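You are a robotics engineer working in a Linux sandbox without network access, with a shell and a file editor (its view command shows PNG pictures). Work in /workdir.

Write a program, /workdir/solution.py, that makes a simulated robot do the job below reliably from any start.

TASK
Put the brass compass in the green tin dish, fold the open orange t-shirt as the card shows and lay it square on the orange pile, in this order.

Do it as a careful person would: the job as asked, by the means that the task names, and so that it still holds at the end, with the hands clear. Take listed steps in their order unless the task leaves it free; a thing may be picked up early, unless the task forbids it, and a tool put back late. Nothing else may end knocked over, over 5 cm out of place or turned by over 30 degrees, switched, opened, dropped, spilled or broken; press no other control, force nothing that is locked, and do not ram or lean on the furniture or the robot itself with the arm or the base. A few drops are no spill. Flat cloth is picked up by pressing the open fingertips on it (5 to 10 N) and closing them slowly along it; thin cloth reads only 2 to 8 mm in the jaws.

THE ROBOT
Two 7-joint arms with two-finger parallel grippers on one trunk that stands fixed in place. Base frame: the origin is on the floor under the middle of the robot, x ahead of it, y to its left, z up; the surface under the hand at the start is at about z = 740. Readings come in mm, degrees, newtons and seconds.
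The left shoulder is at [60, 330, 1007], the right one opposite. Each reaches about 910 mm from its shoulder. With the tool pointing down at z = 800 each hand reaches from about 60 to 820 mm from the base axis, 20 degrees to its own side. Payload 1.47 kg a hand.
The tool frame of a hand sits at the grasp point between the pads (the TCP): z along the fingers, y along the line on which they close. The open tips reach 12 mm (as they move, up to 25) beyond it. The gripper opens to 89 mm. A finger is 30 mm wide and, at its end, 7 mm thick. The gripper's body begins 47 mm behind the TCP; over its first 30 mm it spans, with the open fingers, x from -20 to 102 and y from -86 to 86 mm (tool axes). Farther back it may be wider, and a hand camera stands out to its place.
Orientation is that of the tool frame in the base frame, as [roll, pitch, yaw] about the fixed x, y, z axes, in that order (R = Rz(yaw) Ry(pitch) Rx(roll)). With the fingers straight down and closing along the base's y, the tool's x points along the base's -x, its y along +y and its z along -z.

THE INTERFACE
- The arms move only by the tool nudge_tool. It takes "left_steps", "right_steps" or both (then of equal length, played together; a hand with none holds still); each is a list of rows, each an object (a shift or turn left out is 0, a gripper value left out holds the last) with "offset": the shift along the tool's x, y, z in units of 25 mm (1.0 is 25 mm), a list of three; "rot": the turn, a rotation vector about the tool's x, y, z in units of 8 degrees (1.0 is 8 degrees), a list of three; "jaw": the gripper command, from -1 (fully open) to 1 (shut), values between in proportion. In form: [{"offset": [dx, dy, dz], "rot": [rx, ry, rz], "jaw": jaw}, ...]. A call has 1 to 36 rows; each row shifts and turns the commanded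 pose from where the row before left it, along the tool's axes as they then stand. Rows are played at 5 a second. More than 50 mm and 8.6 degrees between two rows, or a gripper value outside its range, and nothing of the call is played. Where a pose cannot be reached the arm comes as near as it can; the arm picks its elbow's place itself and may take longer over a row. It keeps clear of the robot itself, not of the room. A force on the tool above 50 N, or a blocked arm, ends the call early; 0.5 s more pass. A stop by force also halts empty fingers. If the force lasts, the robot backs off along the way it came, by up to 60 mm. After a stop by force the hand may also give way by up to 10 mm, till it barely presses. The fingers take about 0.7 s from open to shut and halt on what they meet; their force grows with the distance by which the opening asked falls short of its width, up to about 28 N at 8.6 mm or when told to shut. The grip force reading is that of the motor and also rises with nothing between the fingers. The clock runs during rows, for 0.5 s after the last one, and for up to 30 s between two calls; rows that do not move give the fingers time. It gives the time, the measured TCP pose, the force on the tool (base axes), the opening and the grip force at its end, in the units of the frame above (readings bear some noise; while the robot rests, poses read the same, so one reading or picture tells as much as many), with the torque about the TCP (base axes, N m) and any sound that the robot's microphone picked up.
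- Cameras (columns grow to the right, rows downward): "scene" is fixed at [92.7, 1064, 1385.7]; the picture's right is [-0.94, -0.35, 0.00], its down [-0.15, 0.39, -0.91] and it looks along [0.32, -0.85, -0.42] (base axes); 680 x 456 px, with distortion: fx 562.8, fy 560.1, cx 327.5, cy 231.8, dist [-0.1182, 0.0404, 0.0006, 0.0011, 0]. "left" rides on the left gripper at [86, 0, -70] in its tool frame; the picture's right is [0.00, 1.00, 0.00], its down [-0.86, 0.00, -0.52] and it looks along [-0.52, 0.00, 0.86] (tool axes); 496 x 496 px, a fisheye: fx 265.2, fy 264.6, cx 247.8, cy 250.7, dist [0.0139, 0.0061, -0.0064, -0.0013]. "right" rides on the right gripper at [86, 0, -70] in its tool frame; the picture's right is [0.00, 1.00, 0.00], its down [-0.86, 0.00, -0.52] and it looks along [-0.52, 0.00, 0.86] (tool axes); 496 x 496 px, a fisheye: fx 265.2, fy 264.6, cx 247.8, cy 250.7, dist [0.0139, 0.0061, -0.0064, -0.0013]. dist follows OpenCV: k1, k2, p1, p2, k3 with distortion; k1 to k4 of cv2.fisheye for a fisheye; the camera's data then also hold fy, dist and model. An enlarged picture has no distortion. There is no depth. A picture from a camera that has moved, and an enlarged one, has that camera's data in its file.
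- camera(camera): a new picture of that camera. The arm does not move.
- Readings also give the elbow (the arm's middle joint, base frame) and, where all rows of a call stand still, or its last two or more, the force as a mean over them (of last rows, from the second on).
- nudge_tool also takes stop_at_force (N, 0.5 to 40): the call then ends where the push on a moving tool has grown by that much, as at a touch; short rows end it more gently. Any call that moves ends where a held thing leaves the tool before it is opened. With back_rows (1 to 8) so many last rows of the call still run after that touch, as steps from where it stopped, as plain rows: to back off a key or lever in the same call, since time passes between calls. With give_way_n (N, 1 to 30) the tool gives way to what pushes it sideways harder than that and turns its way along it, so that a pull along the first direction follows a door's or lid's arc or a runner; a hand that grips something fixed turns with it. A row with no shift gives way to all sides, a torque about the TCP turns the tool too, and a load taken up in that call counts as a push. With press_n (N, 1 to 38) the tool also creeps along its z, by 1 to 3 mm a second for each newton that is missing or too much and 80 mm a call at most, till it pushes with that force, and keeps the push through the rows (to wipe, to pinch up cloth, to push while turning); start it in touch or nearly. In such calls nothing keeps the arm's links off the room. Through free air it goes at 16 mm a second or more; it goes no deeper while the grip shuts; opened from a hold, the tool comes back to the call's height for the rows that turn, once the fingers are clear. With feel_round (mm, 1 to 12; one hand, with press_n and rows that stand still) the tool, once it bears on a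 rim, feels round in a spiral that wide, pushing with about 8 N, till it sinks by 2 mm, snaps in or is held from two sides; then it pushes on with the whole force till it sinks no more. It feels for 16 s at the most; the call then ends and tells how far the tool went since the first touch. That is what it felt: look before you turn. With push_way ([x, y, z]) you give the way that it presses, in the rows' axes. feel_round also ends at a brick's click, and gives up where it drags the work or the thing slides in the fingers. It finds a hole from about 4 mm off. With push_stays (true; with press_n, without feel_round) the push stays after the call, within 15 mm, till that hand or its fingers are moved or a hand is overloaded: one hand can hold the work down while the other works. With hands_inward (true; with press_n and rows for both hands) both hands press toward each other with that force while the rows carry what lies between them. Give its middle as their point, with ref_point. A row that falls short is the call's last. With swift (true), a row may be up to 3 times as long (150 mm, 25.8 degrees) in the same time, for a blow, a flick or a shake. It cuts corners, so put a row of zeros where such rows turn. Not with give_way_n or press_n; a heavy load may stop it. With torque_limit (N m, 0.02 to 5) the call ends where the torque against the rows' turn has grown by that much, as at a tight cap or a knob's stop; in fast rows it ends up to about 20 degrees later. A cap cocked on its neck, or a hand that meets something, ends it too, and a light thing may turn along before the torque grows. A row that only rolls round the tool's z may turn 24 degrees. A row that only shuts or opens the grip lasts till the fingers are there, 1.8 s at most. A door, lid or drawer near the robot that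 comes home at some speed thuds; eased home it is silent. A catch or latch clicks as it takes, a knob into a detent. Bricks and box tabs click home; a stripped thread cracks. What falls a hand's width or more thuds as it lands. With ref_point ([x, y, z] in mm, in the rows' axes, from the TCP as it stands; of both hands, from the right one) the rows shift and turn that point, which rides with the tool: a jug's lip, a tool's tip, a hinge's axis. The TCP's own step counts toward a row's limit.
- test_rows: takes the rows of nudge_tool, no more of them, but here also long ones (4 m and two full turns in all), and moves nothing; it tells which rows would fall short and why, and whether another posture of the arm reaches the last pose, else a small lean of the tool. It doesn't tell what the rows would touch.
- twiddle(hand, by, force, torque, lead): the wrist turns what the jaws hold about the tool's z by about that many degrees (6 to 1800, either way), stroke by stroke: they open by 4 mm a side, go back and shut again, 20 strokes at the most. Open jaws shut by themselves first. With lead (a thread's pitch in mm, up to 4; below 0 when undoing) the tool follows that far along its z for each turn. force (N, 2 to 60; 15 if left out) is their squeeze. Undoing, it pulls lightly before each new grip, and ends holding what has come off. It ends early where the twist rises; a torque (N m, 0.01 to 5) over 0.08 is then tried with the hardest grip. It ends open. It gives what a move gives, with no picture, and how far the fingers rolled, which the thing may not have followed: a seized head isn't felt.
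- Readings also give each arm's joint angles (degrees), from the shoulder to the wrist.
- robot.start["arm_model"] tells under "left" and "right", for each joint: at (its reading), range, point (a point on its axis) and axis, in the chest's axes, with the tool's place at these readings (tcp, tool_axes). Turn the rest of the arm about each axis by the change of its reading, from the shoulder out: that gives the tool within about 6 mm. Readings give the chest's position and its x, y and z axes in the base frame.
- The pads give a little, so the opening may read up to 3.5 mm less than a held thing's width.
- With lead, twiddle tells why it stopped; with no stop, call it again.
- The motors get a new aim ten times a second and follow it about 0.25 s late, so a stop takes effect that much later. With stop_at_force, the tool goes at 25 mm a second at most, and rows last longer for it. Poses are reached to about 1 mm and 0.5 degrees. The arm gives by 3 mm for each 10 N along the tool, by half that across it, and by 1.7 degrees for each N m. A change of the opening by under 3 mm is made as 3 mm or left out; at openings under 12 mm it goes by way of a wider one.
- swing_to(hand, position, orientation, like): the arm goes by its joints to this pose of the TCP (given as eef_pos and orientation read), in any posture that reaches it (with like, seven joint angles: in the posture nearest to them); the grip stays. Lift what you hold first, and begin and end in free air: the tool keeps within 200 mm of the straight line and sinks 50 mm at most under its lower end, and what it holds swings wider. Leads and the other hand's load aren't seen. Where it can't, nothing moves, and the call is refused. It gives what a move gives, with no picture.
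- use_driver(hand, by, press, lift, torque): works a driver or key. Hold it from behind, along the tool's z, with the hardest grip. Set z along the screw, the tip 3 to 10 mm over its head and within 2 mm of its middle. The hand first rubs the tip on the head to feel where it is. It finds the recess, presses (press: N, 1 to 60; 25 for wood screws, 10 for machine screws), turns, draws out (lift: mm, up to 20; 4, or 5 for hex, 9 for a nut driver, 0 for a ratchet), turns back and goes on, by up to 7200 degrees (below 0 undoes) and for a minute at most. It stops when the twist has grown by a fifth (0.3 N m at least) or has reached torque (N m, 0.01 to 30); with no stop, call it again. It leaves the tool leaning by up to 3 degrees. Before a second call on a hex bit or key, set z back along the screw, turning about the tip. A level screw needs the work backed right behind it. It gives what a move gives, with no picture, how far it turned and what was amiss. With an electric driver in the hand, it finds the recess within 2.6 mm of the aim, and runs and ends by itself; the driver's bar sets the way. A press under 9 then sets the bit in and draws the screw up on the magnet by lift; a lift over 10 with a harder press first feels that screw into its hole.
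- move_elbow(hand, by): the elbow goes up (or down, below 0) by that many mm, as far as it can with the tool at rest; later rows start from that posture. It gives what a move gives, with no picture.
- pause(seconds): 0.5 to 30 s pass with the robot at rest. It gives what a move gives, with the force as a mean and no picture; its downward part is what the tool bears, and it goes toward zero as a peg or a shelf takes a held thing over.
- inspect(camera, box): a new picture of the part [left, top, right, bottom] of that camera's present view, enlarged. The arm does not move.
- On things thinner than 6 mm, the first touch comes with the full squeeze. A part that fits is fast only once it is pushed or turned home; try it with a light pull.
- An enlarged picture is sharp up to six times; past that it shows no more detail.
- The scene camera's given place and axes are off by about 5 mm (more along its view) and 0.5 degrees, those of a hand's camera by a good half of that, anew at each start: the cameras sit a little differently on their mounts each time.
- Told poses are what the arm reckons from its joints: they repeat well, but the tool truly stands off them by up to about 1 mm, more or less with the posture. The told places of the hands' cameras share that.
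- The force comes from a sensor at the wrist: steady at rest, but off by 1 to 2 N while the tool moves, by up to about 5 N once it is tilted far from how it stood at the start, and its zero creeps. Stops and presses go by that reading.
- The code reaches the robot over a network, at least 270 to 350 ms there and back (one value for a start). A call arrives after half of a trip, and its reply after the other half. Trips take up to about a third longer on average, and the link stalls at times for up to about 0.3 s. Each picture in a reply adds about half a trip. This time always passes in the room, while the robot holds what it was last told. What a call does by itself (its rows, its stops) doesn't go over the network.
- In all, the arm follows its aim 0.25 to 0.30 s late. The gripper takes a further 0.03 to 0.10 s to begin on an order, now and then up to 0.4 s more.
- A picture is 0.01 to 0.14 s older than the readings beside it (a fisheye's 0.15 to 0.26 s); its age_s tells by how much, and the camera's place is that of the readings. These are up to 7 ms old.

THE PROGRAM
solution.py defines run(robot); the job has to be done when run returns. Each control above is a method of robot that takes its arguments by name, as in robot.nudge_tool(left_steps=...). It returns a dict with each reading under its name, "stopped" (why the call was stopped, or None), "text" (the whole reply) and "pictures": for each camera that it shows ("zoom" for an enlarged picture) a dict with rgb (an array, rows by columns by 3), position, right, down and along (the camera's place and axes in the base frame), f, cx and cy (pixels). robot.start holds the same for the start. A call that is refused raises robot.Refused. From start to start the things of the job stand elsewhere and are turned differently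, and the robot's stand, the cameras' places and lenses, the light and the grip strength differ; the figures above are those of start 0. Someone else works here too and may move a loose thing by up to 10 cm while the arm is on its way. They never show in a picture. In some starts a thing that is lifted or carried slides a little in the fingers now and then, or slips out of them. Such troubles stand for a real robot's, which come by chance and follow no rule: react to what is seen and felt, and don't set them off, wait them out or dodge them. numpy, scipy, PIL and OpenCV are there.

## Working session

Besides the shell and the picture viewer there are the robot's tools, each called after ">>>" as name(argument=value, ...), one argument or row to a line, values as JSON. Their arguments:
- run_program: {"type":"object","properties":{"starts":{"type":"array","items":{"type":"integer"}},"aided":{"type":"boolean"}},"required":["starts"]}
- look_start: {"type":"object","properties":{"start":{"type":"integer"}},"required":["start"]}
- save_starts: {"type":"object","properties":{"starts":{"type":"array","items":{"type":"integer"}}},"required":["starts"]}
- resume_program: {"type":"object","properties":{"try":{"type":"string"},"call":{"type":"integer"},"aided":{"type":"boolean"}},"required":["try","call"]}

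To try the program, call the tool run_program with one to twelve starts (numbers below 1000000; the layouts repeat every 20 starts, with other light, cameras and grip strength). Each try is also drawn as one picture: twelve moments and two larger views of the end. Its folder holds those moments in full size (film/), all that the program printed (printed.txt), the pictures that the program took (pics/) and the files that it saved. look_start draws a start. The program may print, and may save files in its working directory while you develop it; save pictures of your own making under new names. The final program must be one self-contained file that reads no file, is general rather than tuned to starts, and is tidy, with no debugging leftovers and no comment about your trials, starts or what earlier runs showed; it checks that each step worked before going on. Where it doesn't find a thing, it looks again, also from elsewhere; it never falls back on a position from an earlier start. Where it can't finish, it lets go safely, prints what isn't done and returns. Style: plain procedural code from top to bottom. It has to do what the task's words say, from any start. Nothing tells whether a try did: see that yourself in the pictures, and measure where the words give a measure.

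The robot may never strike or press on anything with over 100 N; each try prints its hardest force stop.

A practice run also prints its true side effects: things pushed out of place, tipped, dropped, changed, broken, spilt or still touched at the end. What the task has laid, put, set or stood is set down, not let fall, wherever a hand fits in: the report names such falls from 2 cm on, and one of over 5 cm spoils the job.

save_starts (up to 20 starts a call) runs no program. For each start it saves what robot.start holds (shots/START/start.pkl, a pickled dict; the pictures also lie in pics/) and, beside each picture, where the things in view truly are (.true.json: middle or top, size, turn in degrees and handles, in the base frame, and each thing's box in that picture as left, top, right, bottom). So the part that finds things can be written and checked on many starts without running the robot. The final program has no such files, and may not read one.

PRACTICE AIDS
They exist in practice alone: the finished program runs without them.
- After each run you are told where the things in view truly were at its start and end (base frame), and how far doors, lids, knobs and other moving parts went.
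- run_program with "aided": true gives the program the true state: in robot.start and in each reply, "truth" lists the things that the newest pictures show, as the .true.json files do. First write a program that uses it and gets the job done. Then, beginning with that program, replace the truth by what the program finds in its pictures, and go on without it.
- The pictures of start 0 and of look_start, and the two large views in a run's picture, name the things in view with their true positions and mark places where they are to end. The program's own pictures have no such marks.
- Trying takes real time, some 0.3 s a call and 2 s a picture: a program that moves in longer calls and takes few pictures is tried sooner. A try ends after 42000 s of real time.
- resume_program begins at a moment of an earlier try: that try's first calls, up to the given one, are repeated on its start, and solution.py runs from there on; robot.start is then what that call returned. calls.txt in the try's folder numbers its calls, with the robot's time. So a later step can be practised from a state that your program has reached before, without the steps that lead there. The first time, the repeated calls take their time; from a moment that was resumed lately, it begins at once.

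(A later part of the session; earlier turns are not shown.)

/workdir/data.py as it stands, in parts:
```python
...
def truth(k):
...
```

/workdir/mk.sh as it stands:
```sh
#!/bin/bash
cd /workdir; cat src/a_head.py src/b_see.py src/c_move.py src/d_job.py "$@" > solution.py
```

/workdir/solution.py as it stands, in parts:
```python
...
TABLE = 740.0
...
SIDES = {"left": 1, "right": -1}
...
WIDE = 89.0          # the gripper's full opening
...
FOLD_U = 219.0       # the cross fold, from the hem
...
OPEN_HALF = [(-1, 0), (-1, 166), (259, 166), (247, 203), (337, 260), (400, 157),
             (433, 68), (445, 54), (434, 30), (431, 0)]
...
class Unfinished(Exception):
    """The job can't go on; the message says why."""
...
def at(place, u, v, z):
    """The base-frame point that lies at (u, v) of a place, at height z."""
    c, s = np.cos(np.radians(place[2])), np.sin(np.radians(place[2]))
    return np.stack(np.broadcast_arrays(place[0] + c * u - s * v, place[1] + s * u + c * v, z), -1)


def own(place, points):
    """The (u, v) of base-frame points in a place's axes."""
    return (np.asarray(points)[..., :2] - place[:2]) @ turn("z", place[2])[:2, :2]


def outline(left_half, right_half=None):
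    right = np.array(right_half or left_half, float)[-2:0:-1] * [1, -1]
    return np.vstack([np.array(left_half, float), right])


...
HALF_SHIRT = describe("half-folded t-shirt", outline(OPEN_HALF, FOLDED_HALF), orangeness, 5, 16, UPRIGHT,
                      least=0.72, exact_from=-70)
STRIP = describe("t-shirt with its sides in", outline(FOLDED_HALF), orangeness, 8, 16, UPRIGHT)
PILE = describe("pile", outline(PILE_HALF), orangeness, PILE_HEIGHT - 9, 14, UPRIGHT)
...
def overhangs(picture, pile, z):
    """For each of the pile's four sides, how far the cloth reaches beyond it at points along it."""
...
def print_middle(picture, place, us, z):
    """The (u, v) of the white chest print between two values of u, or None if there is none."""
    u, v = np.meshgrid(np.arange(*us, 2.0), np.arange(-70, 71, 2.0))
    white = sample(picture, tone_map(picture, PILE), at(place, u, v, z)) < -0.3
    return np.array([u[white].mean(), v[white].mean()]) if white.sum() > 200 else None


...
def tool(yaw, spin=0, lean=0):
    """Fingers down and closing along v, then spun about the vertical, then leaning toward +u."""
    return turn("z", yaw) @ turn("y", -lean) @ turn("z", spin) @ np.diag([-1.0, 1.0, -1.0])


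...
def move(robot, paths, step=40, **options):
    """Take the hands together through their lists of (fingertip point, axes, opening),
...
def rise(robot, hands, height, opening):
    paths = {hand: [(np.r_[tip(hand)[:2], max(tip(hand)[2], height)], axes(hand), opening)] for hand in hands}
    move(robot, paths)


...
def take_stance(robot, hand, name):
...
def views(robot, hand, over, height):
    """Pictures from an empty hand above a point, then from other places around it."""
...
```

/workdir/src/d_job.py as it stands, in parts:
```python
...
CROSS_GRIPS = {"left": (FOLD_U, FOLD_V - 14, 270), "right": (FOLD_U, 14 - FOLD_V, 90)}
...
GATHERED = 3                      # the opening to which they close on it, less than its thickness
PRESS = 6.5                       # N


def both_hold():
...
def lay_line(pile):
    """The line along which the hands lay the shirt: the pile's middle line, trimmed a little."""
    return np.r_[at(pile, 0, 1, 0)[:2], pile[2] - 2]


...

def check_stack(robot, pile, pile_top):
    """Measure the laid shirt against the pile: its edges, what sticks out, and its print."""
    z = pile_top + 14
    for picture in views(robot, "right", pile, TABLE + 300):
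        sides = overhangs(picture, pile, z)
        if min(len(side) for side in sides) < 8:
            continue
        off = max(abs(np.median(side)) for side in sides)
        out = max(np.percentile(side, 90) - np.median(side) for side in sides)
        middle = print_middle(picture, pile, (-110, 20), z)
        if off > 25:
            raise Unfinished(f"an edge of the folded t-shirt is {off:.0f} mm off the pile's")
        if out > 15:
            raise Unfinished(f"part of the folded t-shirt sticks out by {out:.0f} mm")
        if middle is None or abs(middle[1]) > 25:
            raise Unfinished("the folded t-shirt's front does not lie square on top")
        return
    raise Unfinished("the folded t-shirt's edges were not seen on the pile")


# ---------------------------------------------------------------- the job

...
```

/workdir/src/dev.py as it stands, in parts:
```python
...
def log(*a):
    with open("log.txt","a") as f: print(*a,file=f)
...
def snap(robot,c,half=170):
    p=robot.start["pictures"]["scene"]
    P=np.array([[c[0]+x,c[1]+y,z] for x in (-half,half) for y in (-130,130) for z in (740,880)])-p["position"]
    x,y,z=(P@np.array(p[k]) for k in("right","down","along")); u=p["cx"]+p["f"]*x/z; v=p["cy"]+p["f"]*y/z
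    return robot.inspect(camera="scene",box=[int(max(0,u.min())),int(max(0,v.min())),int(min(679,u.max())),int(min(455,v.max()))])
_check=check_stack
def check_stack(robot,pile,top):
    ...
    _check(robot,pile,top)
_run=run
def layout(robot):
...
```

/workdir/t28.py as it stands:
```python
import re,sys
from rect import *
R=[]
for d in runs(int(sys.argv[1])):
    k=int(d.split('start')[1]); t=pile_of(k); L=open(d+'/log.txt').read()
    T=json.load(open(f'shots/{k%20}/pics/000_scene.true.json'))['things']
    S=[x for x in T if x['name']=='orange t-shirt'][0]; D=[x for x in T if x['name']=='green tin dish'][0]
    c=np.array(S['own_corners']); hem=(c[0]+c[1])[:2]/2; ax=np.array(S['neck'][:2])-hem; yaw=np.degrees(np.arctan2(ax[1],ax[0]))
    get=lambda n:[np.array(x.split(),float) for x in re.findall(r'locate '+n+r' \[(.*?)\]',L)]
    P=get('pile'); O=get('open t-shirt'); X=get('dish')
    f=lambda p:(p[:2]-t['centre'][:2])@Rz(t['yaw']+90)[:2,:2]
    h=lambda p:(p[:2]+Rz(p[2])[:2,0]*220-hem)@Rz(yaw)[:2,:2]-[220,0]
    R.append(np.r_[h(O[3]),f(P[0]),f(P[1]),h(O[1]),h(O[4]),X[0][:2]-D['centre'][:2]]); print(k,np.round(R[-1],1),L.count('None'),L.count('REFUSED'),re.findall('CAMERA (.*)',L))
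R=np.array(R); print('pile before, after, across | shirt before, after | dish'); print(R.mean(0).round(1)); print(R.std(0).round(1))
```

>>> run_program(
  starts=[244,245,246,247,248,249,250,251,254,255,256,257],
  aided=true,
)

```text
start 244: the program ran to its end; ended at 37 s after 15 calls; force stops 0; side effects: none; picture: runs/039_start244/film.png
truly, at the start (base frame, mm): brass compass middle [378.0, -116.0, 791.0], turned -68.0 degrees; compass dish top [597.0, -225.0, 744.0], turned -96.0 degrees; orange t-shirt middle [455.0, 203.0, 742.0], its own corners (two of the hem, then the upper outer ends) [[206.0, 342.0, 742.0], [244.0, 12.0, 742.0], [597.0, -35.0, 743.0], [541.0, 466.0, 743.0]], the middle of its top edge [657.0, 226.0, 742.0], 100% lying open; folded orange t-shirt middle [383.0, -121.0, 771.0], turned -92.0 degrees; folded orange t-shirt middle [393.0, -119.0, 750.0], turned -94.0 degrees; green tin dish middle [597.0, -225.0, 750.0], turned -96.0 degrees; folding card middle [785.0, -139.0, 873.0], turned -95.0 degrees
truly, at the end (base frame, mm): brass compass middle [378.0, -116.0, 791.0], turned -68.0 degrees; compass dish top [597.0, -225.0, 744.0], turned -96.0 degrees; orange t-shirt middle [455.0, 203.0, 742.0], its own corners (two of the hem, then the upper outer ends) [[206.0, 342.0, 742.0], [244.0, 12.0, 742.0], [597.0, -35.0, 743.0], [541.0, 466.0, 743.0]], the middle of its top edge [657.0, 226.0, 742.0], 100% lying open; folded orange t-shirt middle [383.0, -121.0, 771.0], turned -92.0 degrees; folded orange t-shirt middle [393.0, -119.0, 750.0], turned -94.0 degrees; green tin dish middle [597.0, -225.0, 750.0], turned -96.0 degrees

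start 245: the program ran to its end; ended at 35 s after 15 calls; force stops 0; side effects: none; picture: runs/039_start245/film.png
truly, at the start (base frame, mm): brass compass middle [394.0, -259.0, 791.0], turned -60.0 degrees; compass dish top [669.0, -198.0, 744.0], turned -97.0 degrees; orange t-shirt middle [521.0, 166.0, 742.0], its own corners (two of the hem, then the upper outer ends) [[271.0, 303.0, 742.0], [312.0, -28.0, 742.0], [666.0, -71.0, 743.0], [604.0, 430.0, 743.0]], the middle of its top edge [722.0, 190.0, 742.0], 100% lying open; folded orange t-shirt middle [399.0, -263.0, 771.0], turned -83.0 degrees; folded orange t-shirt middle [411.0, -254.0, 750.0], turned -86.0 degrees; green tin dish middle [669.0, -198.0, 750.0], turned -97.0 degrees; folding card middle [851.0, -72.0, 873.0], turned -91.0 degrees
truly, at the end (base frame, mm): brass compass middle [394.0, -259.0, 791.0], turned -60.0 degrees; compass dish top [669.0, -198.0, 744.0], turned -97.0 degrees; orange t-shirt middle [521.0, 166.0, 742.0], its own corners (two of the hem, then the upper outer ends) [[271.0, 303.0, 742.0], [312.0, -28.0, 742.0], [666.0, -71.0, 743.0], [604.0, 430.0, 743.0]], the middle of its top edge [722.0, 190.0, 742.0], 100% lying open; folded orange t-shirt middle [399.0, -263.0, 771.0], turned -83.0 degrees; folded orange t-shirt middle [411.0, -254.0, 750.0], turned -86.0 degrees

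start 246: the program ran to its end; ended at 38 s after 15 calls; force stops 0; side effects: none; picture: runs/039_start246/film.png
truly, at the start (base frame, mm): brass compass middle [380.0, -145.0, 791.0], turned -69.0 degrees; compass dish top [597.0, -192.0, 744.0], turned -101.0 degrees; orange t-shirt middle [471.0, 216.0, 742.0], its own corners (two of the hem, then the upper outer ends) [[221.0, 353.0, 742.0], [262.0, 22.0, 742.0], [616.0, -21.0, 743.0], [554.0, 480.0, 743.0]], the middle of its top edge [672.0, 241.0, 742.0], 100% lying open; folded orange t-shirt middle [384.0, -150.0, 771.0], turned -93.0 degrees; folded orange t-shirt middle [394.0, -150.0, 750.0], turned -95.0 degrees; green tin dish middle [597.0, -192.0, 750.0], turned -101.0 degrees; folding card middle [771.0, -163.0, 873.0], turned -90.0 degrees
truly, at the end (base frame, mm): brass compass middle [380.0, -145.0, 791.0], turned -69.0 degrees; compass dish top [597.0, -192.0, 744.0], turned -101.0 degrees; orange t-shirt middle [471.0, 216.0, 742.0], its own corners (two of the hem, then the upper outer ends) [[221.0, 353.0, 742.0], [262.0, 22.0, 742.0], [616.0, -21.0, 743.0], [554.0, 480.0, 743.0]], the middle of its top edge [672.0, 241.0, 742.0], 100% lying open; folded orange t-shirt middle [384.0, -150.0, 771.0], turned -93.0 degrees; folded orange t-shirt middle [394.0, -150.0, 750.0], turned -95.0 degrees; green tin dish middle [597.0, -192.0, 750.0], turned -101.0 degrees

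start 247: the program ran to its end; ended at 38 s after 15 calls; force stops 0; side effects: none; picture: runs/039_start247/film.png
truly, at the start (base frame, mm): brass compass middle [398.0, -258.0, 791.0], turned -60.0 degrees; compass dish top [628.0, -244.0, 744.0], turned -96.0 degrees; orange t-shirt middle [521.0, 166.0, 742.0], its own corners (two of the hem, then the upper outer ends) [[271.0, 303.0, 742.0], [312.0, -28.0, 742.0], [666.0, -71.0, 743.0], [604.0, 431.0, 743.0]], the middle of its top edge [722.0, 191.0, 742.0], 100% lying open; folded orange t-shirt middle [403.0, -262.0, 771.0], turned -84.0 degrees; folded orange t-shirt middle [415.0, -254.0, 750.0], turned -86.0 degrees; green tin dish middle [628.0, -244.0, 750.0], turned -96.0 degrees
truly, at the end (base frame, mm): brass compass middle [398.0, -258.0, 791.0], turned -60.0 degrees; compass dish top [628.0, -244.0, 744.0], turned -96.0 degrees; orange t-shirt middle [521.0, 166.0, 742.0], its own corners (two of the hem, then the upper outer ends) [[271.0, 303.0, 742.0], [312.0, -28.0, 742.0], [666.0, -71.0, 743.0], [604.0, 431.0, 743.0]], the middle of its top edge [722.0, 191.0, 742.0], 100% lying open; folded orange t-shirt middle [403.0, -262.0, 771.0], turned -84.0 degrees; folded orange t-shirt middle [415.0, -254.0, 750.0], turned -86.0 degrees; green tin dish middle [628.0, -244.0, 750.0], turned -96.0 degrees

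start 248: the program ran to its end; ended at 38 s after 15 calls; force stops 0; side effects: none; picture: runs/039_start248/film.png
truly, at the start (base frame, mm): brass compass middle [420.0, -151.0, 791.0], turned -76.0 degrees; compass dish top [650.0, -165.0, 744.0], turned -89.0 degrees; orange t-shirt middle [521.0, 216.0, 742.0], its own corners (two of the hem, then the upper outer ends) [[271.0, 353.0, 742.0], [312.0, 22.0, 742.0], [666.0, -21.0, 743.0], [604.0, 481.0, 743.0]], the middle of its top edge [722.0, 241.0, 742.0], 100% lying open; folded orange t-shirt middle [424.0, -157.0, 771.0], turned -100.0 degrees; folded orange t-shirt middle [433.0, -159.0, 750.0], turned -102.0 degrees; green tin dish middle [650.0, -165.0, 750.0], turned -89.0 degrees
truly, at the end (base frame, mm): brass compass middle [420.0, -151.0, 791.0], turned -76.0 degrees; compass dish top [650.0, -165.0, 744.0], turned -89.0 degrees; orange t-shirt middle [521.0, 216.0, 742.0], its own corners (two of the hem, then the upper outer ends) [[271.0, 353.0, 742.0], [312.0, 22.0, 742.0], [666.0, -21.0, 743.0], [604.0, 481.0, 743.0]], the middle of its top edge [722.0, 241.0, 742.0], 100% lying open; folded orange t-shirt middle [424.0, -157.0, 771.0], turned -100.0 degrees; folded orange t-shirt middle [433.0, -159.0, 750.0], turned -102.0 degrees; green tin dish middle [650.0, -165.0, 750.0], turned -89.0 degrees

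start 249: the program ran to its end; ended at 38 s after 15 calls; force stops 0; side effects: none; picture: runs/039_start249/film.png
truly, at the start (base frame, mm): brass compass middle [380.0, -172.0, 791.0], turned -67.0 degrees; compass dish top [598.0, -186.0, 744.0], turned -85.0 degrees; orange t-shirt middle [471.0, 216.0, 742.0], its own corners (two of the hem, then the upper outer ends) [[221.0, 353.0, 742.0], [262.0, 22.0, 742.0], [616.0, -21.0, 743.0], [554.0, 480.0, 743.0]], the middle of its top edge [672.0, 241.0, 742.0], 100% lying open; folded orange t-shirt middle [385.0, -177.0, 771.0], turned -91.0 degrees; folded orange t-shirt middle [395.0, -175.0, 750.0], turned -93.0 degrees; green tin dish middle [598.0, -186.0, 750.0], turned -85.0 degrees; folding card middle [779.0, -138.0, 873.0], turned -91.0 degrees
truly, at the end (base frame, mm): brass compass middle [380.0, -172.0, 791.0], turned -67.0 degrees; compass dish top [598.0, -186.0, 744.0], turned -85.0 degrees; orange t-shirt middle [471.0, 216.0, 742.0], its own corners (two of the hem, then the upper outer ends) [[221.0, 353.0, 742.0], [262.0, 22.0, 742.0], [616.0, -21.0, 743.0], [554.0, 480.0, 743.0]], the middle of its top edge [672.0, 241.0, 742.0], 100% lying open; folded orange t-shirt middle [385.0, -177.0, 771.0], turned -91.0 degrees; folded orange t-shirt middle [395.0, -175.0, 750.0], turned -93.0 degrees; green tin dish middle [598.0, -186.0, 750.0], turned -85.0 degrees

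start 250: the program ran to its end; ended at 36 s after 15 calls; force stops 0; side effects: none; picture: runs/039_start250/film.png
truly, at the start (base frame, mm): brass compass middle [366.0, -224.0, 791.0], turned -50.0 degrees; compass dish top [595.0, -183.0, 744.0], turned -100.0 degrees; orange t-shirt middle [455.0, 223.0, 742.0], its own corners (two of the hem, then the upper outer ends) [[204.0, 359.0, 742.0], [246.0, 29.0, 742.0], [601.0, -13.0, 743.0], [537.0, 488.0, 743.0]], the middle of its top edge [656.0, 248.0, 742.0], 100% lying open; folded orange t-shirt middle [371.0, -227.0, 771.0], turned -74.0 degrees; folded orange t-shirt middle [381.0, -216.0, 750.0], turned -77.0 degrees; green tin dish middle [595.0, -183.0, 750.0], turned -100.0 degrees; folding card middle [784.0, -115.0, 873.0], turned -89.0 degrees
truly, at the end (base frame, mm): brass compass middle [366.0, -224.0, 791.0], turned -50.0 degrees; compass dish top [595.0, -183.0, 744.0], turned -100.0 degrees; orange t-shirt middle [455.0, 223.0, 742.0], its own corners (two of the hem, then the upper outer ends) [[204.0, 359.0, 742.0], [246.0, 29.0, 742.0], [601.0, -13.0, 743.0], [537.0, 488.0, 743.0]], the middle of its top edge [656.0, 248.0, 742.0], 100% lying open; folded orange t-shirt middle [371.0, -227.0, 771.0], turned -74.0 degrees; folded orange t-shirt middle [381.0, -216.0, 750.0], turned -77.0 degrees; green tin dish middle [595.0, -183.0, 750.0], turned -100.0 degrees

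start 251: the program ran to its end; ended at 38 s after 15 calls; force stops 0; side effects: none; picture: runs/039_start251/film.png
truly, at the start (base frame, mm): brass compass middle [405.0, -257.0, 791.0], turned -62.0 degrees; compass dish top [631.0, -222.0, 744.0], turned -78.0 degrees; orange t-shirt middle [521.0, 216.0, 742.0], its own corners (two of the hem, then the upper outer ends) [[271.0, 353.0, 742.0], [312.0, 22.0, 742.0], [666.0, -21.0, 743.0], [604.0, 481.0, 743.0]], the middle of its top edge [722.0, 241.0, 742.0], 100% lying open; folded orange t-shirt middle [410.0, -261.0, 771.0], turned -86.0 degrees; folded orange t-shirt middle [422.0, -255.0, 750.0], turned -89.0 degrees; green tin dish middle [631.0, -222.0, 750.0], turned -78.0 degrees
truly, at the end (base frame, mm): brass compass middle [405.0, -257.0, 791.0], turned -62.0 degrees; compass dish top [631.0, -222.0, 744.0], turned -78.0 degrees; orange t-shirt middle [521.0, 216.0, 742.0], its own corners (two of the hem, then the upper outer ends) [[271.0, 353.0, 742.0], [312.0, 22.0, 742.0], [666.0, -21.0, 743.0], [604.0, 481.0, 743.0]], the middle of its top edge [722.0, 241.0, 742.0], 100% lying open; folded orange t-shirt middle [410.0, -261.0, 771.0], turned -86.0 degrees; folded orange t-shirt middle [422.0, -255.0, 750.0], turned -89.0 degrees; green tin dish middle [631.0, -222.0, 750.0], turned -78.0 degrees

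start 254: the program ran to its end; ended at 38 s after 15 calls; force stops 0; side effects: none; picture: runs/039_start254/film.png
truly, at the start (base frame, mm): brass compass middle [344.0, -270.0, 791.0], turned -66.0 degrees; compass dish top [600.0, -254.0, 744.0], turned -98.0 degrees; orange t-shirt middle [471.0, 166.0, 742.0], its own corners (two of the hem, then the upper outer ends) [[221.0, 303.0, 742.0], [262.0, -28.0, 742.0], [616.0, -71.0, 743.0], [554.0, 430.0, 743.0]], the middle of its top edge [672.0, 191.0, 742.0], 100% lying open; folded orange t-shirt middle [349.0, -275.0, 771.0], turned -89.0 degrees; folded orange t-shirt middle [359.0, -272.0, 750.0], turned -92.0 degrees; green tin dish middle [600.0, -254.0, 750.0], turned -98.0 degrees; folding card middle [793.0, -130.0, 873.0], turned -91.0 degrees
truly, at the end (base frame, mm): brass compass middle [344.0, -270.0, 791.0], turned -66.0 degrees; compass dish top [600.0, -254.0, 744.0], turned -98.0 degrees; orange t-shirt middle [471.0, 166.0, 742.0], its own corners (two of the hem, then the upper outer ends) [[221.0, 303.0, 742.0], [262.0, -28.0, 742.0], [616.0, -71.0, 743.0], [554.0, 430.0, 743.0]], the middle of its top edge [672.0, 191.0, 742.0], 100% lying open; folded orange t-shirt middle [349.0, -275.0, 771.0], turned -89.0 degrees; folded orange t-shirt middle [359.0, -272.0, 750.0], turned -92.0 degrees; green tin dish middle [600.0, -254.0, 750.0], turned -98.0 degrees

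start 255: the program ran to its end; ended at 38 s after 15 calls; force stops 0; side effects: none; picture: runs/039_start255/film.png
truly, at the start (base frame, mm): brass compass middle [350.0, -144.0, 791.0], turned -60.0 degrees; compass dish top [571.0, -125.0, 744.0], turned -91.0 degrees; orange t-shirt middle [471.0, 266.0, 742.0], its own corners (two of the hem, then the upper outer ends) [[221.0, 403.0, 742.0], [261.0, 72.0, 742.0], [616.0, 29.0, 743.0], [554.0, 530.0, 743.0]], the middle of its top edge [672.0, 291.0, 742.0], 100% lying open; folded orange t-shirt middle [356.0, -148.0, 771.0], turned -84.0 degrees; folded orange t-shirt middle [368.0, -140.0, 750.0], turned -86.0 degrees; green tin dish middle [571.0, -125.0, 750.0], turned -91.0 degrees; folding card middle [785.0, -31.0, 873.0], turned -87.0 degrees
truly, at the end (base frame, mm): brass compass middle [350.0, -144.0, 791.0], turned -60.0 degrees; compass dish top [571.0, -125.0, 744.0], turned -91.0 degrees; orange t-shirt middle [471.0, 266.0, 742.0], its own corners (two of the hem, then the upper outer ends) [[221.0, 403.0, 742.0], [261.0, 72.0, 742.0], [616.0, 29.0, 743.0], [554.0, 530.0, 743.0]], the middle of its top edge [672.0, 291.0, 742.0], 100% lying open; folded orange t-shirt middle [356.0, -148.0, 771.0], turned -84.0 degrees; folded orange t-shirt middle [368.0, -140.0, 750.0], turned -86.0 degrees; green tin dish middle [571.0, -125.0, 750.0], turned -91.0 degrees

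start 256: the program ran to its end; ended at 36 s after 15 calls; force stops 0; side effects: none; picture: runs/039_start256/film.png
truly, at the start (base frame, mm): brass compass middle [388.0, -221.0, 791.0], turned -63.0 degrees; compass dish top [609.0, -144.0, 744.0], turned -98.0 degrees; orange t-shirt middle [471.0, 216.0, 742.0], its own corners (two of the hem, then the upper outer ends) [[221.0, 353.0, 742.0], [262.0, 22.0, 742.0], [616.0, -21.0, 743.0], [554.0, 480.0, 743.0]], the middle of its top edge [672.0, 241.0, 742.0], 100% lying open; folded orange t-shirt middle [393.0, -226.0, 771.0], turned -87.0 degrees; folded orange t-shirt middle [404.0, -220.0, 750.0], turned -90.0 degrees; green tin dish middle [609.0, -144.0, 750.0], turned -98.0 degrees; folding card middle [788.0, -76.0, 873.0], turned -87.0 degrees
truly, at the end (base frame, mm): brass compass middle [388.0, -221.0, 791.0], turned -63.0 degrees; compass dish top [609.0, -144.0, 744.0], turned -98.0 degrees; orange t-shirt middle [471.0, 216.0, 742.0], its own corners (two of the hem, then the upper outer ends) [[221.0, 353.0, 742.0], [262.0, 22.0, 742.0], [616.0, -21.0, 743.0], [554.0, 480.0, 743.0]], the middle of its top edge [672.0, 241.0, 742.0], 100% lying open; folded orange t-shirt middle [393.0, -226.0, 771.0], turned -87.0 degrees; folded orange t-shirt middle [404.0, -220.0, 750.0], turned -90.0 degrees; green tin dish middle [609.0, -144.0, 750.0], turned -98.0 degrees

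start 257: the program ran to its end; ended at 38 s after 15 calls; force stops 0; side effects: none; picture: runs/039_start257/film.png
truly, at the start (base frame, mm): brass compass middle [338.0, -149.0, 791.0], turned -63.0 degrees; compass dish top [570.0, -192.0, 744.0], turned -78.0 degrees; orange t-shirt middle [471.0, 266.0, 742.0], its own corners (two of the hem, then the upper outer ends) [[221.0, 403.0, 742.0], [261.0, 72.0, 742.0], [616.0, 29.0, 743.0], [554.0, 530.0, 743.0]], the middle of its top edge [672.0, 291.0, 742.0], 100% lying open; folded orange t-shirt middle [343.0, -154.0, 771.0], turned -87.0 degrees; folded orange t-shirt middle [354.0, -148.0, 750.0], turned -89.0 degrees; green tin dish middle [570.0, -192.0, 750.0], turned -78.0 degrees; folding card middle [784.0, -101.0, 873.0], turned -92.0 degrees
truly, at the end (base frame, mm): brass compass middle [338.0, -149.0, 791.0], turned -63.0 degrees; compass dish top [570.0, -192.0, 744.0], turned -78.0 degrees; orange t-shirt middle [471.0, 266.0, 742.0], its own corners (two of the hem, then the upper outer ends) [[221.0, 403.0, 742.0], [261.0, 72.0, 742.0], [616.0, 29.0, 743.0], [554.0, 530.0, 743.0]], the middle of its top edge [672.0, 291.0, 742.0], 100% lying open; folded orange t-shirt middle [343.0, -154.0, 771.0], turned -87.0 degrees; folded orange t-shirt middle [354.0, -148.0, 750.0], turned -89.0 degrees; green tin dish middle [570.0, -192.0, 750.0], turned -78.0 degrees
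```

```bash
cd /workdir && python -c "import numpy as np,sys; np.set_printoptions(linewidth=200,suppress=True); sys.argv=['',39]; exec(open('t28.py').read())"; grep -h " J " runs/039_start24[4-6]/log.txt; cut -c1-220 runs/039_start244/log.txt
```

```text
244 [ 2.6 -0.3  2.   1.1  1.9  2.1  3.1  1.4  2.3 -0.7  1.7 -0.5] 0 0 ['left 0.4 -1.4 0.9', 'right -1.6 0.2 3.4']
245 [ 1.2  0.1 -0.5  3.8  0.4  2.3 -4.2  5.6 -0.1  0.3  0.4 -0.4] 0 0 ['left -4.9 -4.0 1.7', 'right 0.1 0.2 0.9']
246 [-4.5  2.8  2.1 -0.3  2.4  1.3 -3.1  1.5 -0.1 -0.6  0.3  0.4] 0 0 ['left -1.3 -0.1 -3.4', 'right -5.4 -2.6 0.0']
247 [ 2.3 -2.1  1.2  3.2 -0.3  1.3 -2.2  2.9 -0.5  0.4  0.   0.7] 0 0 ['left -3.4 -1.5 3.4', 'right 0.6 0.3 1.7']
248 [ 3.1 -3.6  0.   1.5 -0.6  1.4 -1.4 -0.7 -0.1  0.7 -0.8  0.6] 0 0 ['left -4.8 2.3 4.3', 'right 1.5 2.6 1.7']
249 [-3.7 -2.5  0.7  1.1 -0.7  1.3 -5.1  3.3  0.6  0.7 -0.5  0.4] 0 0 ['left -3.6 -1.2 -2.6', 'right 0.9 1.9 -6.8']
250 [ 3.  -4.5  0.6  1.8 -1.6 -0.2  3.   1.1  2.5  0.3 -1.  -1.5] 0 0 ['left 0.2 0.1 0.9', 'right 4.1 2.5 -4.3']
251 [ 1.5 -0.2  0.5 -0.2  2.  -1.   4.4 -4.4  2.6 -0.7  0.  -4.9] 0 0 ['left 2.4 3.9 0.9', 'right -2.4 -3.4 1.7']
254 [ 1.5 -7.2 -0.3  4.2 -2.1  0.   0.4 -0.8  0.6 -0.8 -2.1 -0.8] 0 0 ['left 0.5 1.1 0.0', 'right -0.3 5.8 3.4']
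255 [-0.6 -3.1  1.5  1.1  0.2  1.6  4.2  1.2 -0.1 -0.4 -0.2  1. ] 0 0 ['left 2.7 -1.4 0.9', 'right -4.2 2.2 5.1']
256 [ 1.8 -2.3  2.2  2.9  0.1  1.6  2.4 -0.1  0.8 -1.2  1.8  1.9] 0 0 ['left 1.8 0.1 -0.9', 'right 1.1 1.1 0.9']
257 [ 0.6 -2.1  1.9 -0.3  1.8  1.6  1.6  1.2 -0.3 -0.7 -0.3 -1.1] 0 0 ['left -2.6 -1.4 4.3', 'right -3.9 1.1 6.0']
pile before, after, across | shirt before, after | dish
[ 0.8 -2.1  1.   1.7  0.3  1.1  0.3  1.   0.7 -0.2 -0.1 -0.4]
[2.4 2.4 0.9 1.5 1.4 0.9 3.2 2.4 1.1 0.6 1.  1.7]
   J [  13.  -23.   -9.  121.   -4.   82. -175.]
   J [  36.    3.    8.   94.   -1.   82. -136.]
   J [  14.  -23.  -10.  121.   -4.   82. -175.]
   J [  36.    3.    8.   95.   -0.   82. -136.]
   J [  13.  -23.   -9.  121.   -4.   82. -175.]
   J [  38.    3.    6.   95.   -0.   82. -137.]
1 check_camera/check_camera/take_stance t=4.0 real=11 | l [ 560  320 1080] [-180    0    0] F[0 0 0] gap 88.7 g 0 | r [ 472 -170  978] [ 180    0 -180] F[0 0 0] gap 88.7 g 0
2 check_camera/check_camera/photo camera {'camera': 'left'}
3 check_camera/check_camera/take_stance t=9.1 real=29 | l [ 420  320 1080] [180   0 180] F[0 0 0] gap 88.7 g 0 | r [ 472 -170  978] [ 180    0 -180] F[0 0 0] gap 88.7 g 0
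4 check_camera/check_camera/photo camera {'camera': 'left'}
   locate open t-shirt [225.9 176.9   6.3]
   locate open t-shirt [227.8 179.8   6.2]
   CAMERA left 0.4 -1.4 0.9
   J [  13.  -23.   -9.  121.   -4.   82. -175.]
5 check_camera/check_camera/take_stance t=16.1 real=54 | l [ 420  320 1080] [180   0 180] F[0 0 0] gap 88.7 g 0 | r [ 520   10 1081] [180   0   0] F[-1  0  0] gap 88.7 g 0
6 check_camera/check_camera/photo camera {'camera': 'right'}
7 check_camera/check_camera/take_stance t=21.1 real=72 | l [ 420  320 1080] [180   0 180] F[0 0 0] gap 88.7 g 0 | r [ 420   10 1080] [-180    0 -180] F[0 0 0] gap 88.7 g 0
8 check_camera/check_camera/photo camera {'camera': 'right'}
   locate open t-shirt [226.7 176.9   6.6]
   locate open t-shirt [227.6 176.9   6.5]
   CAMERA right -1.6 0.2 3.4
   J [  36.    3.    8.   94.   -1.   82. -136.]
9 <module>/run/take_stance t=25.0 real=87 | l [ 420  320 1080] [180   0 180] F[0 0 0] gap 88.7 g 0 | r [ 399 -181 1044] [180   0 180] F[-1  0  0] gap 88.7 g 0
10 <module>/run/take_stance t=26.8 real=93 | l [ 420  200 1080] [180   0 180] F[0 0 0] gap 88.7 g 0 | r [ 400 -180 1045] [-180    0  180] F[0 0 0] gap 88.7 g 0
   AFTER
11 <module>/run/photo camera {'camera': 'left'}
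   locate open t-shirt [227.3 176.8   6.4]
12 <module>/run/photo camera {'camera': 'right'}
   locate pile [ 385.  -120.    -1.2]
   locate dish [ 598.7 -225.5   -5.9]
13 <module>/run/take_stance t=34.7 real=122 | l [ 420  200 1080] [180   0 180] F[0 0 0] gap 88.7 g 0 | r [450 -80 945] [-180    0  -90] F[0 0 0] gap 88.7 g 0
14 find/views/move t=36.6 real=127 | l [ 420  200 1080] [180   0 180] F[0 0 0] gap 88.7 g 0 | r [ 327  -32 1046] [-180    0  -90] F[0 0 0] gap 88.7 g 0
15 find/views/photo camera {'camera': 'right'}
   locate pile [ 385.  -119.    -1.4]
```

```bash
cd /workdir && cat exp/s2.py; echo ----; cat exp/seq.py; echo ----; cat t23.py; echo ---; cat rect.py; echo ---; cat t25.py
```

```text
# ---- experiment (resume at call 70 of batch 028): side pushes
KNOWN={144.4:None}
TAB=[((366.2,-180.6,-15.5),(361.,-173.2,-15.4),777.8,-10),((426.4,-124.6,-20.3),(423.1,-122.2,-20.3),780.3,-4),((347.7,-275.,.3),(348.8,-271.6,.2),780.,4),
     ((396.,-228.2,3.),(391.,-226.7,2.7),780.9,2),((380.6,-157.,10.4),(385.9,-156.1,10.4),780.7,0)]
def shot(robot,pile,tag):
    move(robot,{"left":[(np.array([450,150,TABLE+300.]),tool(0),WIDE)],"right":[(np.array([np.clip(pile[0],300,620),pile[1],TABLE+300.]),tool(0),WIDE)]})
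    p=photo(robot,"right"); import pickle; pickle.dump({k:v for k,v in p.items()},open("shot_%s.pkl"%tag,"wb"))
    robot.start={"pictures":robot.camera(camera="scene")["pictures"]}
    z=snap(robot,pile); cv2.imwrite("side_%s.png"%tag,z["pictures"]["zoom"]["rgb"][...,::-1]); t=robot.truth.get("orange t-shirt")
    if t: log("   SHOT",tag,"top",t["top_z"],"corners",np.round(own(pile,t["own_corners"])).tolist())
def push(robot,pile,top,u,pts,tilt=0,op=WIDE):
    def path(*pts):
        out={}
        for h in SIDES:
            R=turn("z",pile[2])@turn("x",-SIDES[h]*tilt)@turn("z",-pile[2])@tool(pile[2])
            off=SIDES[h]*51.5*R[:,1]+13*R[:,2] if op==WIDE else 0
            out[h]=[(at(pile,u,SIDES[h]*v,top+z)+off,R,op) for v,z in pts]
        return out
    if tip("left")[2]>top+90: move(robot,path((140,110),(140,pts[0][1])))
    move(robot,path(*pts),step=8)
def leave(robot): rise(robot,SIDES,TABLE+160,gap('left'))
def run(robot):
    robot=Spy(robot); readings.update(robot.start)
    mid=(tip("left")+tip("right"))[:2]/2
    a,b,top,e=min(TAB,key=lambda r:np.linalg.norm(mid-r[0][:2])); camera_errors["right"]=e; pile=(np.array(a)+b)/2
    log("VARIANT",NAME); log("   PILE",*np.round(pile,1),top)
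    take_stance(robot,"left","down"); take_stance(robot,"right","down")
    for i,seq in enumerate(SEQS):
        for args in seq: push(robot,pile,top,*args)
        leave(robot); shot(robot,pile,i)
----
NAME="D"
SEQS=[[(80,[(122,9),(81,9),(81,9),(115,9)],12,WIDE)],[(48,[(115,9),(81,9),(81,9),(115,9)],12,WIDE)]]
----
# t23.py BATCH: before/after side push
import sys,warnings,pickle,re; warnings.simplefilter('ignore')
from rect import *
src=open('fin.py').read().split("ims=[]; T=[]")[0]; exec(src)
rows=[]; sides=[]
for d in runs(int(sys.argv[1])):
    k=int(d.split('start')[1]); t=pile_of(k); L=open(d+'/log.txt').read()
    var=re.findall(r'VARIANT (.*)',L)[0]; tops=re.findall(r'SHOT \S+ top (\S+)',L); print(k,var,'pile_top',re.findall(r'PILE .* (\S+)\n',L))
    col=[];sc=[]
    for i,f in enumerate(sorted(glob.glob(d+'/shot_*.pkl'))):
        p=pickle.load(open(f,'rb')); p={**p,**{a:np.array(p[a]) for a in('position','right','down','along')}}
        F,im=mask(p,t,797); E=edges(F); m=[np.median(x) for x in E]; M=[x.max() for x in E]
        print('   ',i,'med %4.0f %4.0f max %4.0f %4.0f | W %4.0f Wmax %4.0f Wfold %4.0f| far %4.0f near %4.0f | top %s'%(m[0],m[1],M[0],M[1],m[0]+m[1],M[0]+M[1],E[0][3]+E[1][3],m[2],m[3],tops[i] if tops else ''))
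        im=cv2.resize(im.astype(np.uint8),None,fx=.6,fy=.6,interpolation=cv2.INTER_AREA); q=.6/s
        cv2.rectangle(im,(int((135-94.5)*q),int((170-114.5)*q)),(int((135+94.5)*q),int((170+114.5)*q)),(0,0,255),1); cv2.putText(im,'%d/%d'%(k,i),(5,20),0,.7,(0,0,255),2); col.append(im[30:380])
        cv2.putText(col[-1],'%d/%d'%(k,i),(5,20),0,.7,(0,0,255),2)
        sc.append(cv2.resize(cv2.imread(d+'/side_%d.png'%i)[...,::-1],(324,230)))
    rows.append(np.vstack(col)); sides.append(np.vstack(sc))
save('view/a.jpg',np.hstack(rows[:6])); save('view/b.jpg',np.hstack(rows[6:])); save('view/c.jpg',grid(sides,6))
---
import sys,glob,os,json,cv2,numpy as np
from geo import *
def Rz(a):
    a=np.radians(a); return np.array([[np.cos(a),-np.sin(a),0],[np.sin(a),np.cos(a),0],[0,0,1]])
def pile_of(k):
    T=json.load(open(f'shots/{k%20}/pics/000_scene.true.json'))['things']
    return max([t for t in T if t['name']=='folded orange t-shirt'],key=lambda t:t['centre'][2])
def plane(pic,c,yaw,z,hu,hv,s):
    U,V=np.meshgrid(np.arange(hu,-hu,-s),np.arange(hv,-hv,-s),indexing='ij')
    P=np.stack([U,V,0*U],-1)@Rz(yaw).T+[c[0],c[1],z]
    u,v=project(pic,P)
    return cv2.remap(pic['rgb'],u.astype(np.float32),v.astype(np.float32),cv2.INTER_CUBIC)
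def grid(ims,n):
    ims=ims+[0*ims[0]]*(-len(ims)%n)
    return np.vstack([np.hstack(ims[i:i+n]) for i in range(0,len(ims),n)])
def runs(b): return sorted([d for d in glob.glob(f'runs/{b:03d}_*') if len(glob.glob(d+'/pics/*.png'))>3],key=lambda s:int(s.split('start')[1]))
def end_view(d):
    import re
    L=open(d+'/log.txt').read() if os.path.exists(d+'/log.txt') else None
    fs=sorted(glob.glob(d+'/pics/*.png')); z=[i for i,f in enumerate(fs) if 'zoom' in f]
    z=[i for i in z if i+1<len(fs)]
    if z: return fs[z[-1]+1]
    t=pile_of(int(d.split('start')[1])); R=[f for f in fs if 'right' in f][-3:]
    return min(R,key=lambda f:np.linalg.norm(np.array(load(f)['position'])-[t['centre'][0]-86,t['centre'][1],1135]))
if __name__=="__main__":
    ims=[]
    for d in runs(int(sys.argv[1])):
        k=int(d.split('start')[1]); t=pile_of(k); fs=sorted(glob.glob(d+"/pics/*_right.png"))
        for i in sys.argv[2].split(','):
            s=.8; im=plane(load(end_view(d)),t['centre'],t['yaw']+90,795,160,130,s)
            cv2.rectangle(im,(int((130-94.5)/s),int((160-114.5)/s)),(int((130+94.5)/s),int((160+114.5)/s)),(0,0,255),1)
            cv2.putText(im,str(k),(5,20),0,.7,(0,0,255),2); ims.append(im)
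    save('view/a.jpg',grid(ims,6))
---
# t25.py DIR[:i] ... : measure and show saved shots
import sys,warnings,pickle,re; warnings.simplefilter('ignore')
from rect import *
exec(open('fin.py').read().split("ims=[]; T=[]")[0])
cols=[]
for a in sys.argv[1:]:
    d=glob.glob('runs/'+a.split(':')[0]+'*')[0]; k=int(d.split('start')[1]); t=pile_of(k); L=open(d+'/log.txt').read()
    tops=re.findall(r'SHOT \S+ top (\S+)',L)+['']*9
    for i,f in enumerate(sorted(glob.glob(d+'/shot_*.pkl'))):
        if ':' in a and str(i) not in a.split(':')[1]: continue
        p=pickle.load(open(f,'rb')); p={**p,**{a:np.array(p[a]) for a in('position','right','down','along')}}
        F,im=mask(p,t,797); E=edges(F); m=[np.median(x) for x in E]; M=[x.max() for x in E]
        print(d[5:],i,'med %4.0f %4.0f max %4.0f %4.0f | W %4.0f Wmax %4.0f Wfold %4.0f| far %4.0f near %4.0f | top %s'%(m[0],m[1],M[0],M[1],m[0]+m[1],M[0]+M[1],E[0][3]+E[1][3],m[2],m[3],tops[i]))
        im=cv2.resize(im.astype(np.uint8),None,fx=.6,fy=.6,interpolation=cv2.INTER_AREA); q=.6/s
        cv2.rectangle(im,(int((135-94.5)*q),int((170-114.5)*q)),(int((135+94.5)*q),int((170+114.5)*q)),(0,0,255),1); im=im[30:380].copy()
        cv2.putText(im,'%s %d/%d'%(d[5:8],k,i),(5,20),0,.7,(0,0,255),2)
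        z=cv2.imread(d+'/side_%d.png'%i); z=np.zeros((230,324,3),np.uint8) if z is None else cv2.resize(z[...,::-1],(324,230))
        cols.append(np.vstack([im,z]))
save('view/a.jpg',grid(cols,6))
```

```bash
cd /workdir && python - <<'E'
import re
p='src/d_job.py'; s=open(p).read()
old=s[s.index('def check_stack(robot, pile, pile_top):'):s.index('# ---------------------------------------------------------------- the job')]
new='''def look_at_stack(robot, pile, pile_top):
    """How far the laid shirt reaches beyond the pile's far, near, left and right side, and its print's middle."""
    z = pile_top + 14
    for picture in views(robot, "right", pile, TABLE + 300):
        sides = overhangs(picture, pile, z)
        if min(len(side) for side in sides) >= 8:
            return sides, print_middle(picture, pile, (-110, 20), z)
    raise Unfinished("the folded t-shirt's edges were not seen on the pile")


def pat_shoulders_in(robot, pile, pile_top):
    """Push both shoulders in, just above the pile, with the backs of the open hands' inner fingers."""
    def through(*points):
        return {hand: [(at(pile, 79, side * (v + WIDE / 2 + 7), pile_top + z), tool(pile[2]), WIDE)
                       for v, z in points] for hand, side in SIDES.items()}

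    if move(robot, through((130, 110), (130, -4))):
        move(robot, through((PAT_V, -4), (PAT_V, -4), (115, -4)), step=8)
    rise(robot, SIDES, pile_top + 110, WIDE)
    take_stance(robot, "left", "down")


def square_up(robot, pile, pile_top):
    """Pat the laid shirt in if it has spread, and measure it against the pile."""
    sides, middle = look_at_stack(robot, pile, pile_top)
    if max(np.percentile(side, 90) for side in sides[2:]) > 4:
        pat_shoulders_in(robot, pile, pile_top)
        sides, middle = look_at_stack(robot, pile, pile_top)
    off = max(np.abs(np.percentile(side, (50, 90))).max() for side in sides)
    out = max(np.percentile(side, 90) - np.median(side) for side in sides)
    if off > 25:
        raise Unfinished(f"an edge of the folded t-shirt is {off:.0f} mm off the pile's")
    if out > 15:
        raise Unfinished(f"part of the folded t-shirt sticks out by {out:.0f} mm")
    if middle is None or abs(middle[1]) > 25:
        raise Unfinished("the folded t-shirt's front does not lie square on top")


'''
s=s.replace(old,new).replace("        check_stack(robot, pile, pile_top)\n","        square_up(robot, pile, pile_top)\n")
s=s.replace("PRESS = 6.5                       # N\n","PRESS = 6.5                       # N\nPAT_V = 82                        # how far from the pile's middle line the laid shoulders are patted in\n")
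s=s.replace('''    """The line along which the hands lay the shirt: the pile's middle line, trimmed a little."""
    return np.r_[at(pile, 0, 1, 0)[:2], pile[2] - 2]''','''    """The line along which the hands lay the shirt: the pile's middle line, turned a little,
    as the side that was folded last makes the hanging shirt lopsided."""
    return pile - [0, 0, 2]''')
open(p,'w').write(s)
p='src/dev.py'; s=open(p).read()
old=s[s.index('_check=check_stack'):s.index('_run=run')]
new='''_look=look_at_stack
SHOTS=[]
def look_at_stack(robot,pile,top):
    import pickle
    global photo
    ph=photo; got=[]
    def photo(r,h): got.append(ph(r,h)); return got[-1]
    try: r=_look(robot,pile,top)
    finally: photo=ph
    tag=len(SHOTS); SHOTS.append(1); pickle.dump(dict(got[-1]),open("shot_%s.pkl"%tag,"wb"))
    z=snap(robot,pile); cv2.imwrite("side_%s.png"%tag,z["pictures"]["zoom"]["rgb"][...,::-1]); t=robot.truth.get("orange t-shirt")
    if t: log("   SHOT",tag,"top",t["top_z"],"corners",np.round(own(pile,t["own_corners"])).tolist(),"neck",np.round(own(pile,t["neck"])))
    log("   SIDES",[np.round(np.percentile(x,(50,90))).tolist() for x in r[0]],r[1])
    log("   PILE",*np.round(pile,1),round(top,1))
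    return r
'''
s=s.replace(old,new); open(p,'w').write(s)
E
cat > exp/v8.py <<'E'

def setV(V):
    global FOLD_V
    FOLD_V=V; H=[(-1, 0), (-1, V + 3), (422, V + 2), (426, 68), (437, 54), (424, 30), (421, 0)]
    HALF_SHIRT["outline"]=outline(OPEN_HALF,H); STRIP["outline"]=outline(H)
    CROSS_GRIPS.update(left=(FOLD_U,V-14,270),right=(FOLD_U,14-V,90))
def variant(robot,k):
    V=(77,75,73)[k%3]; log("VARIANT V",V); setV(V)
E
./mk.sh src/dev.py exp/v8.py && python -m py_compile solution.py; grep -n "lay_line" -A3 src/d_job.py | head -20
```

```text
238:def lay_line(pile):
239-    """The line along which the hands lay the shirt: the pile's middle line, turned a little,
240-    as the side that was folded last makes the hanging shirt lopsided."""
241-    return pile - [0, 0, 2]
--
272:        carry(lay_line(pile), [(start, hang + 15), (start, hang)], 22)
273-        seen = locate(photo(robot, "right"), PILE, pile, 125)
274-        if seen is None or np.linalg.norm(seen[:2] - pile[:2]) < 15:
275-            break
--
277:    line = lay_line(pile)
278-    carry(line, [(start - 90, hang - 45), (end + 20, low + 16), (end, low)], 18)
279-    carry(line, [(end, low)] * 3 + [(end - 35, low + 4)], 10, opening=24)
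280-    carry(line, [(end - 35, low + 55), (0, 180)], 40, opening=24)
```

```bash
cd /workdir && python - <<'E'
p='src/d_job.py'; s=open(p).read()
s=s.replace('''the pile's middle line, turned a little,
    as the side that was folded last makes the hanging shirt lopsided."""''','''the pile's middle line, trimmed a little."""''')
open(p,'w').write(s)
E
sed -i 's/V=(77,75,73)\[k%3\]/V=(73,75)[k%2]/' exp/v8.py && ./mk.sh src/dev.py exp/v8.py && python -m py_compile solution.py
```

```text
(no output)
```

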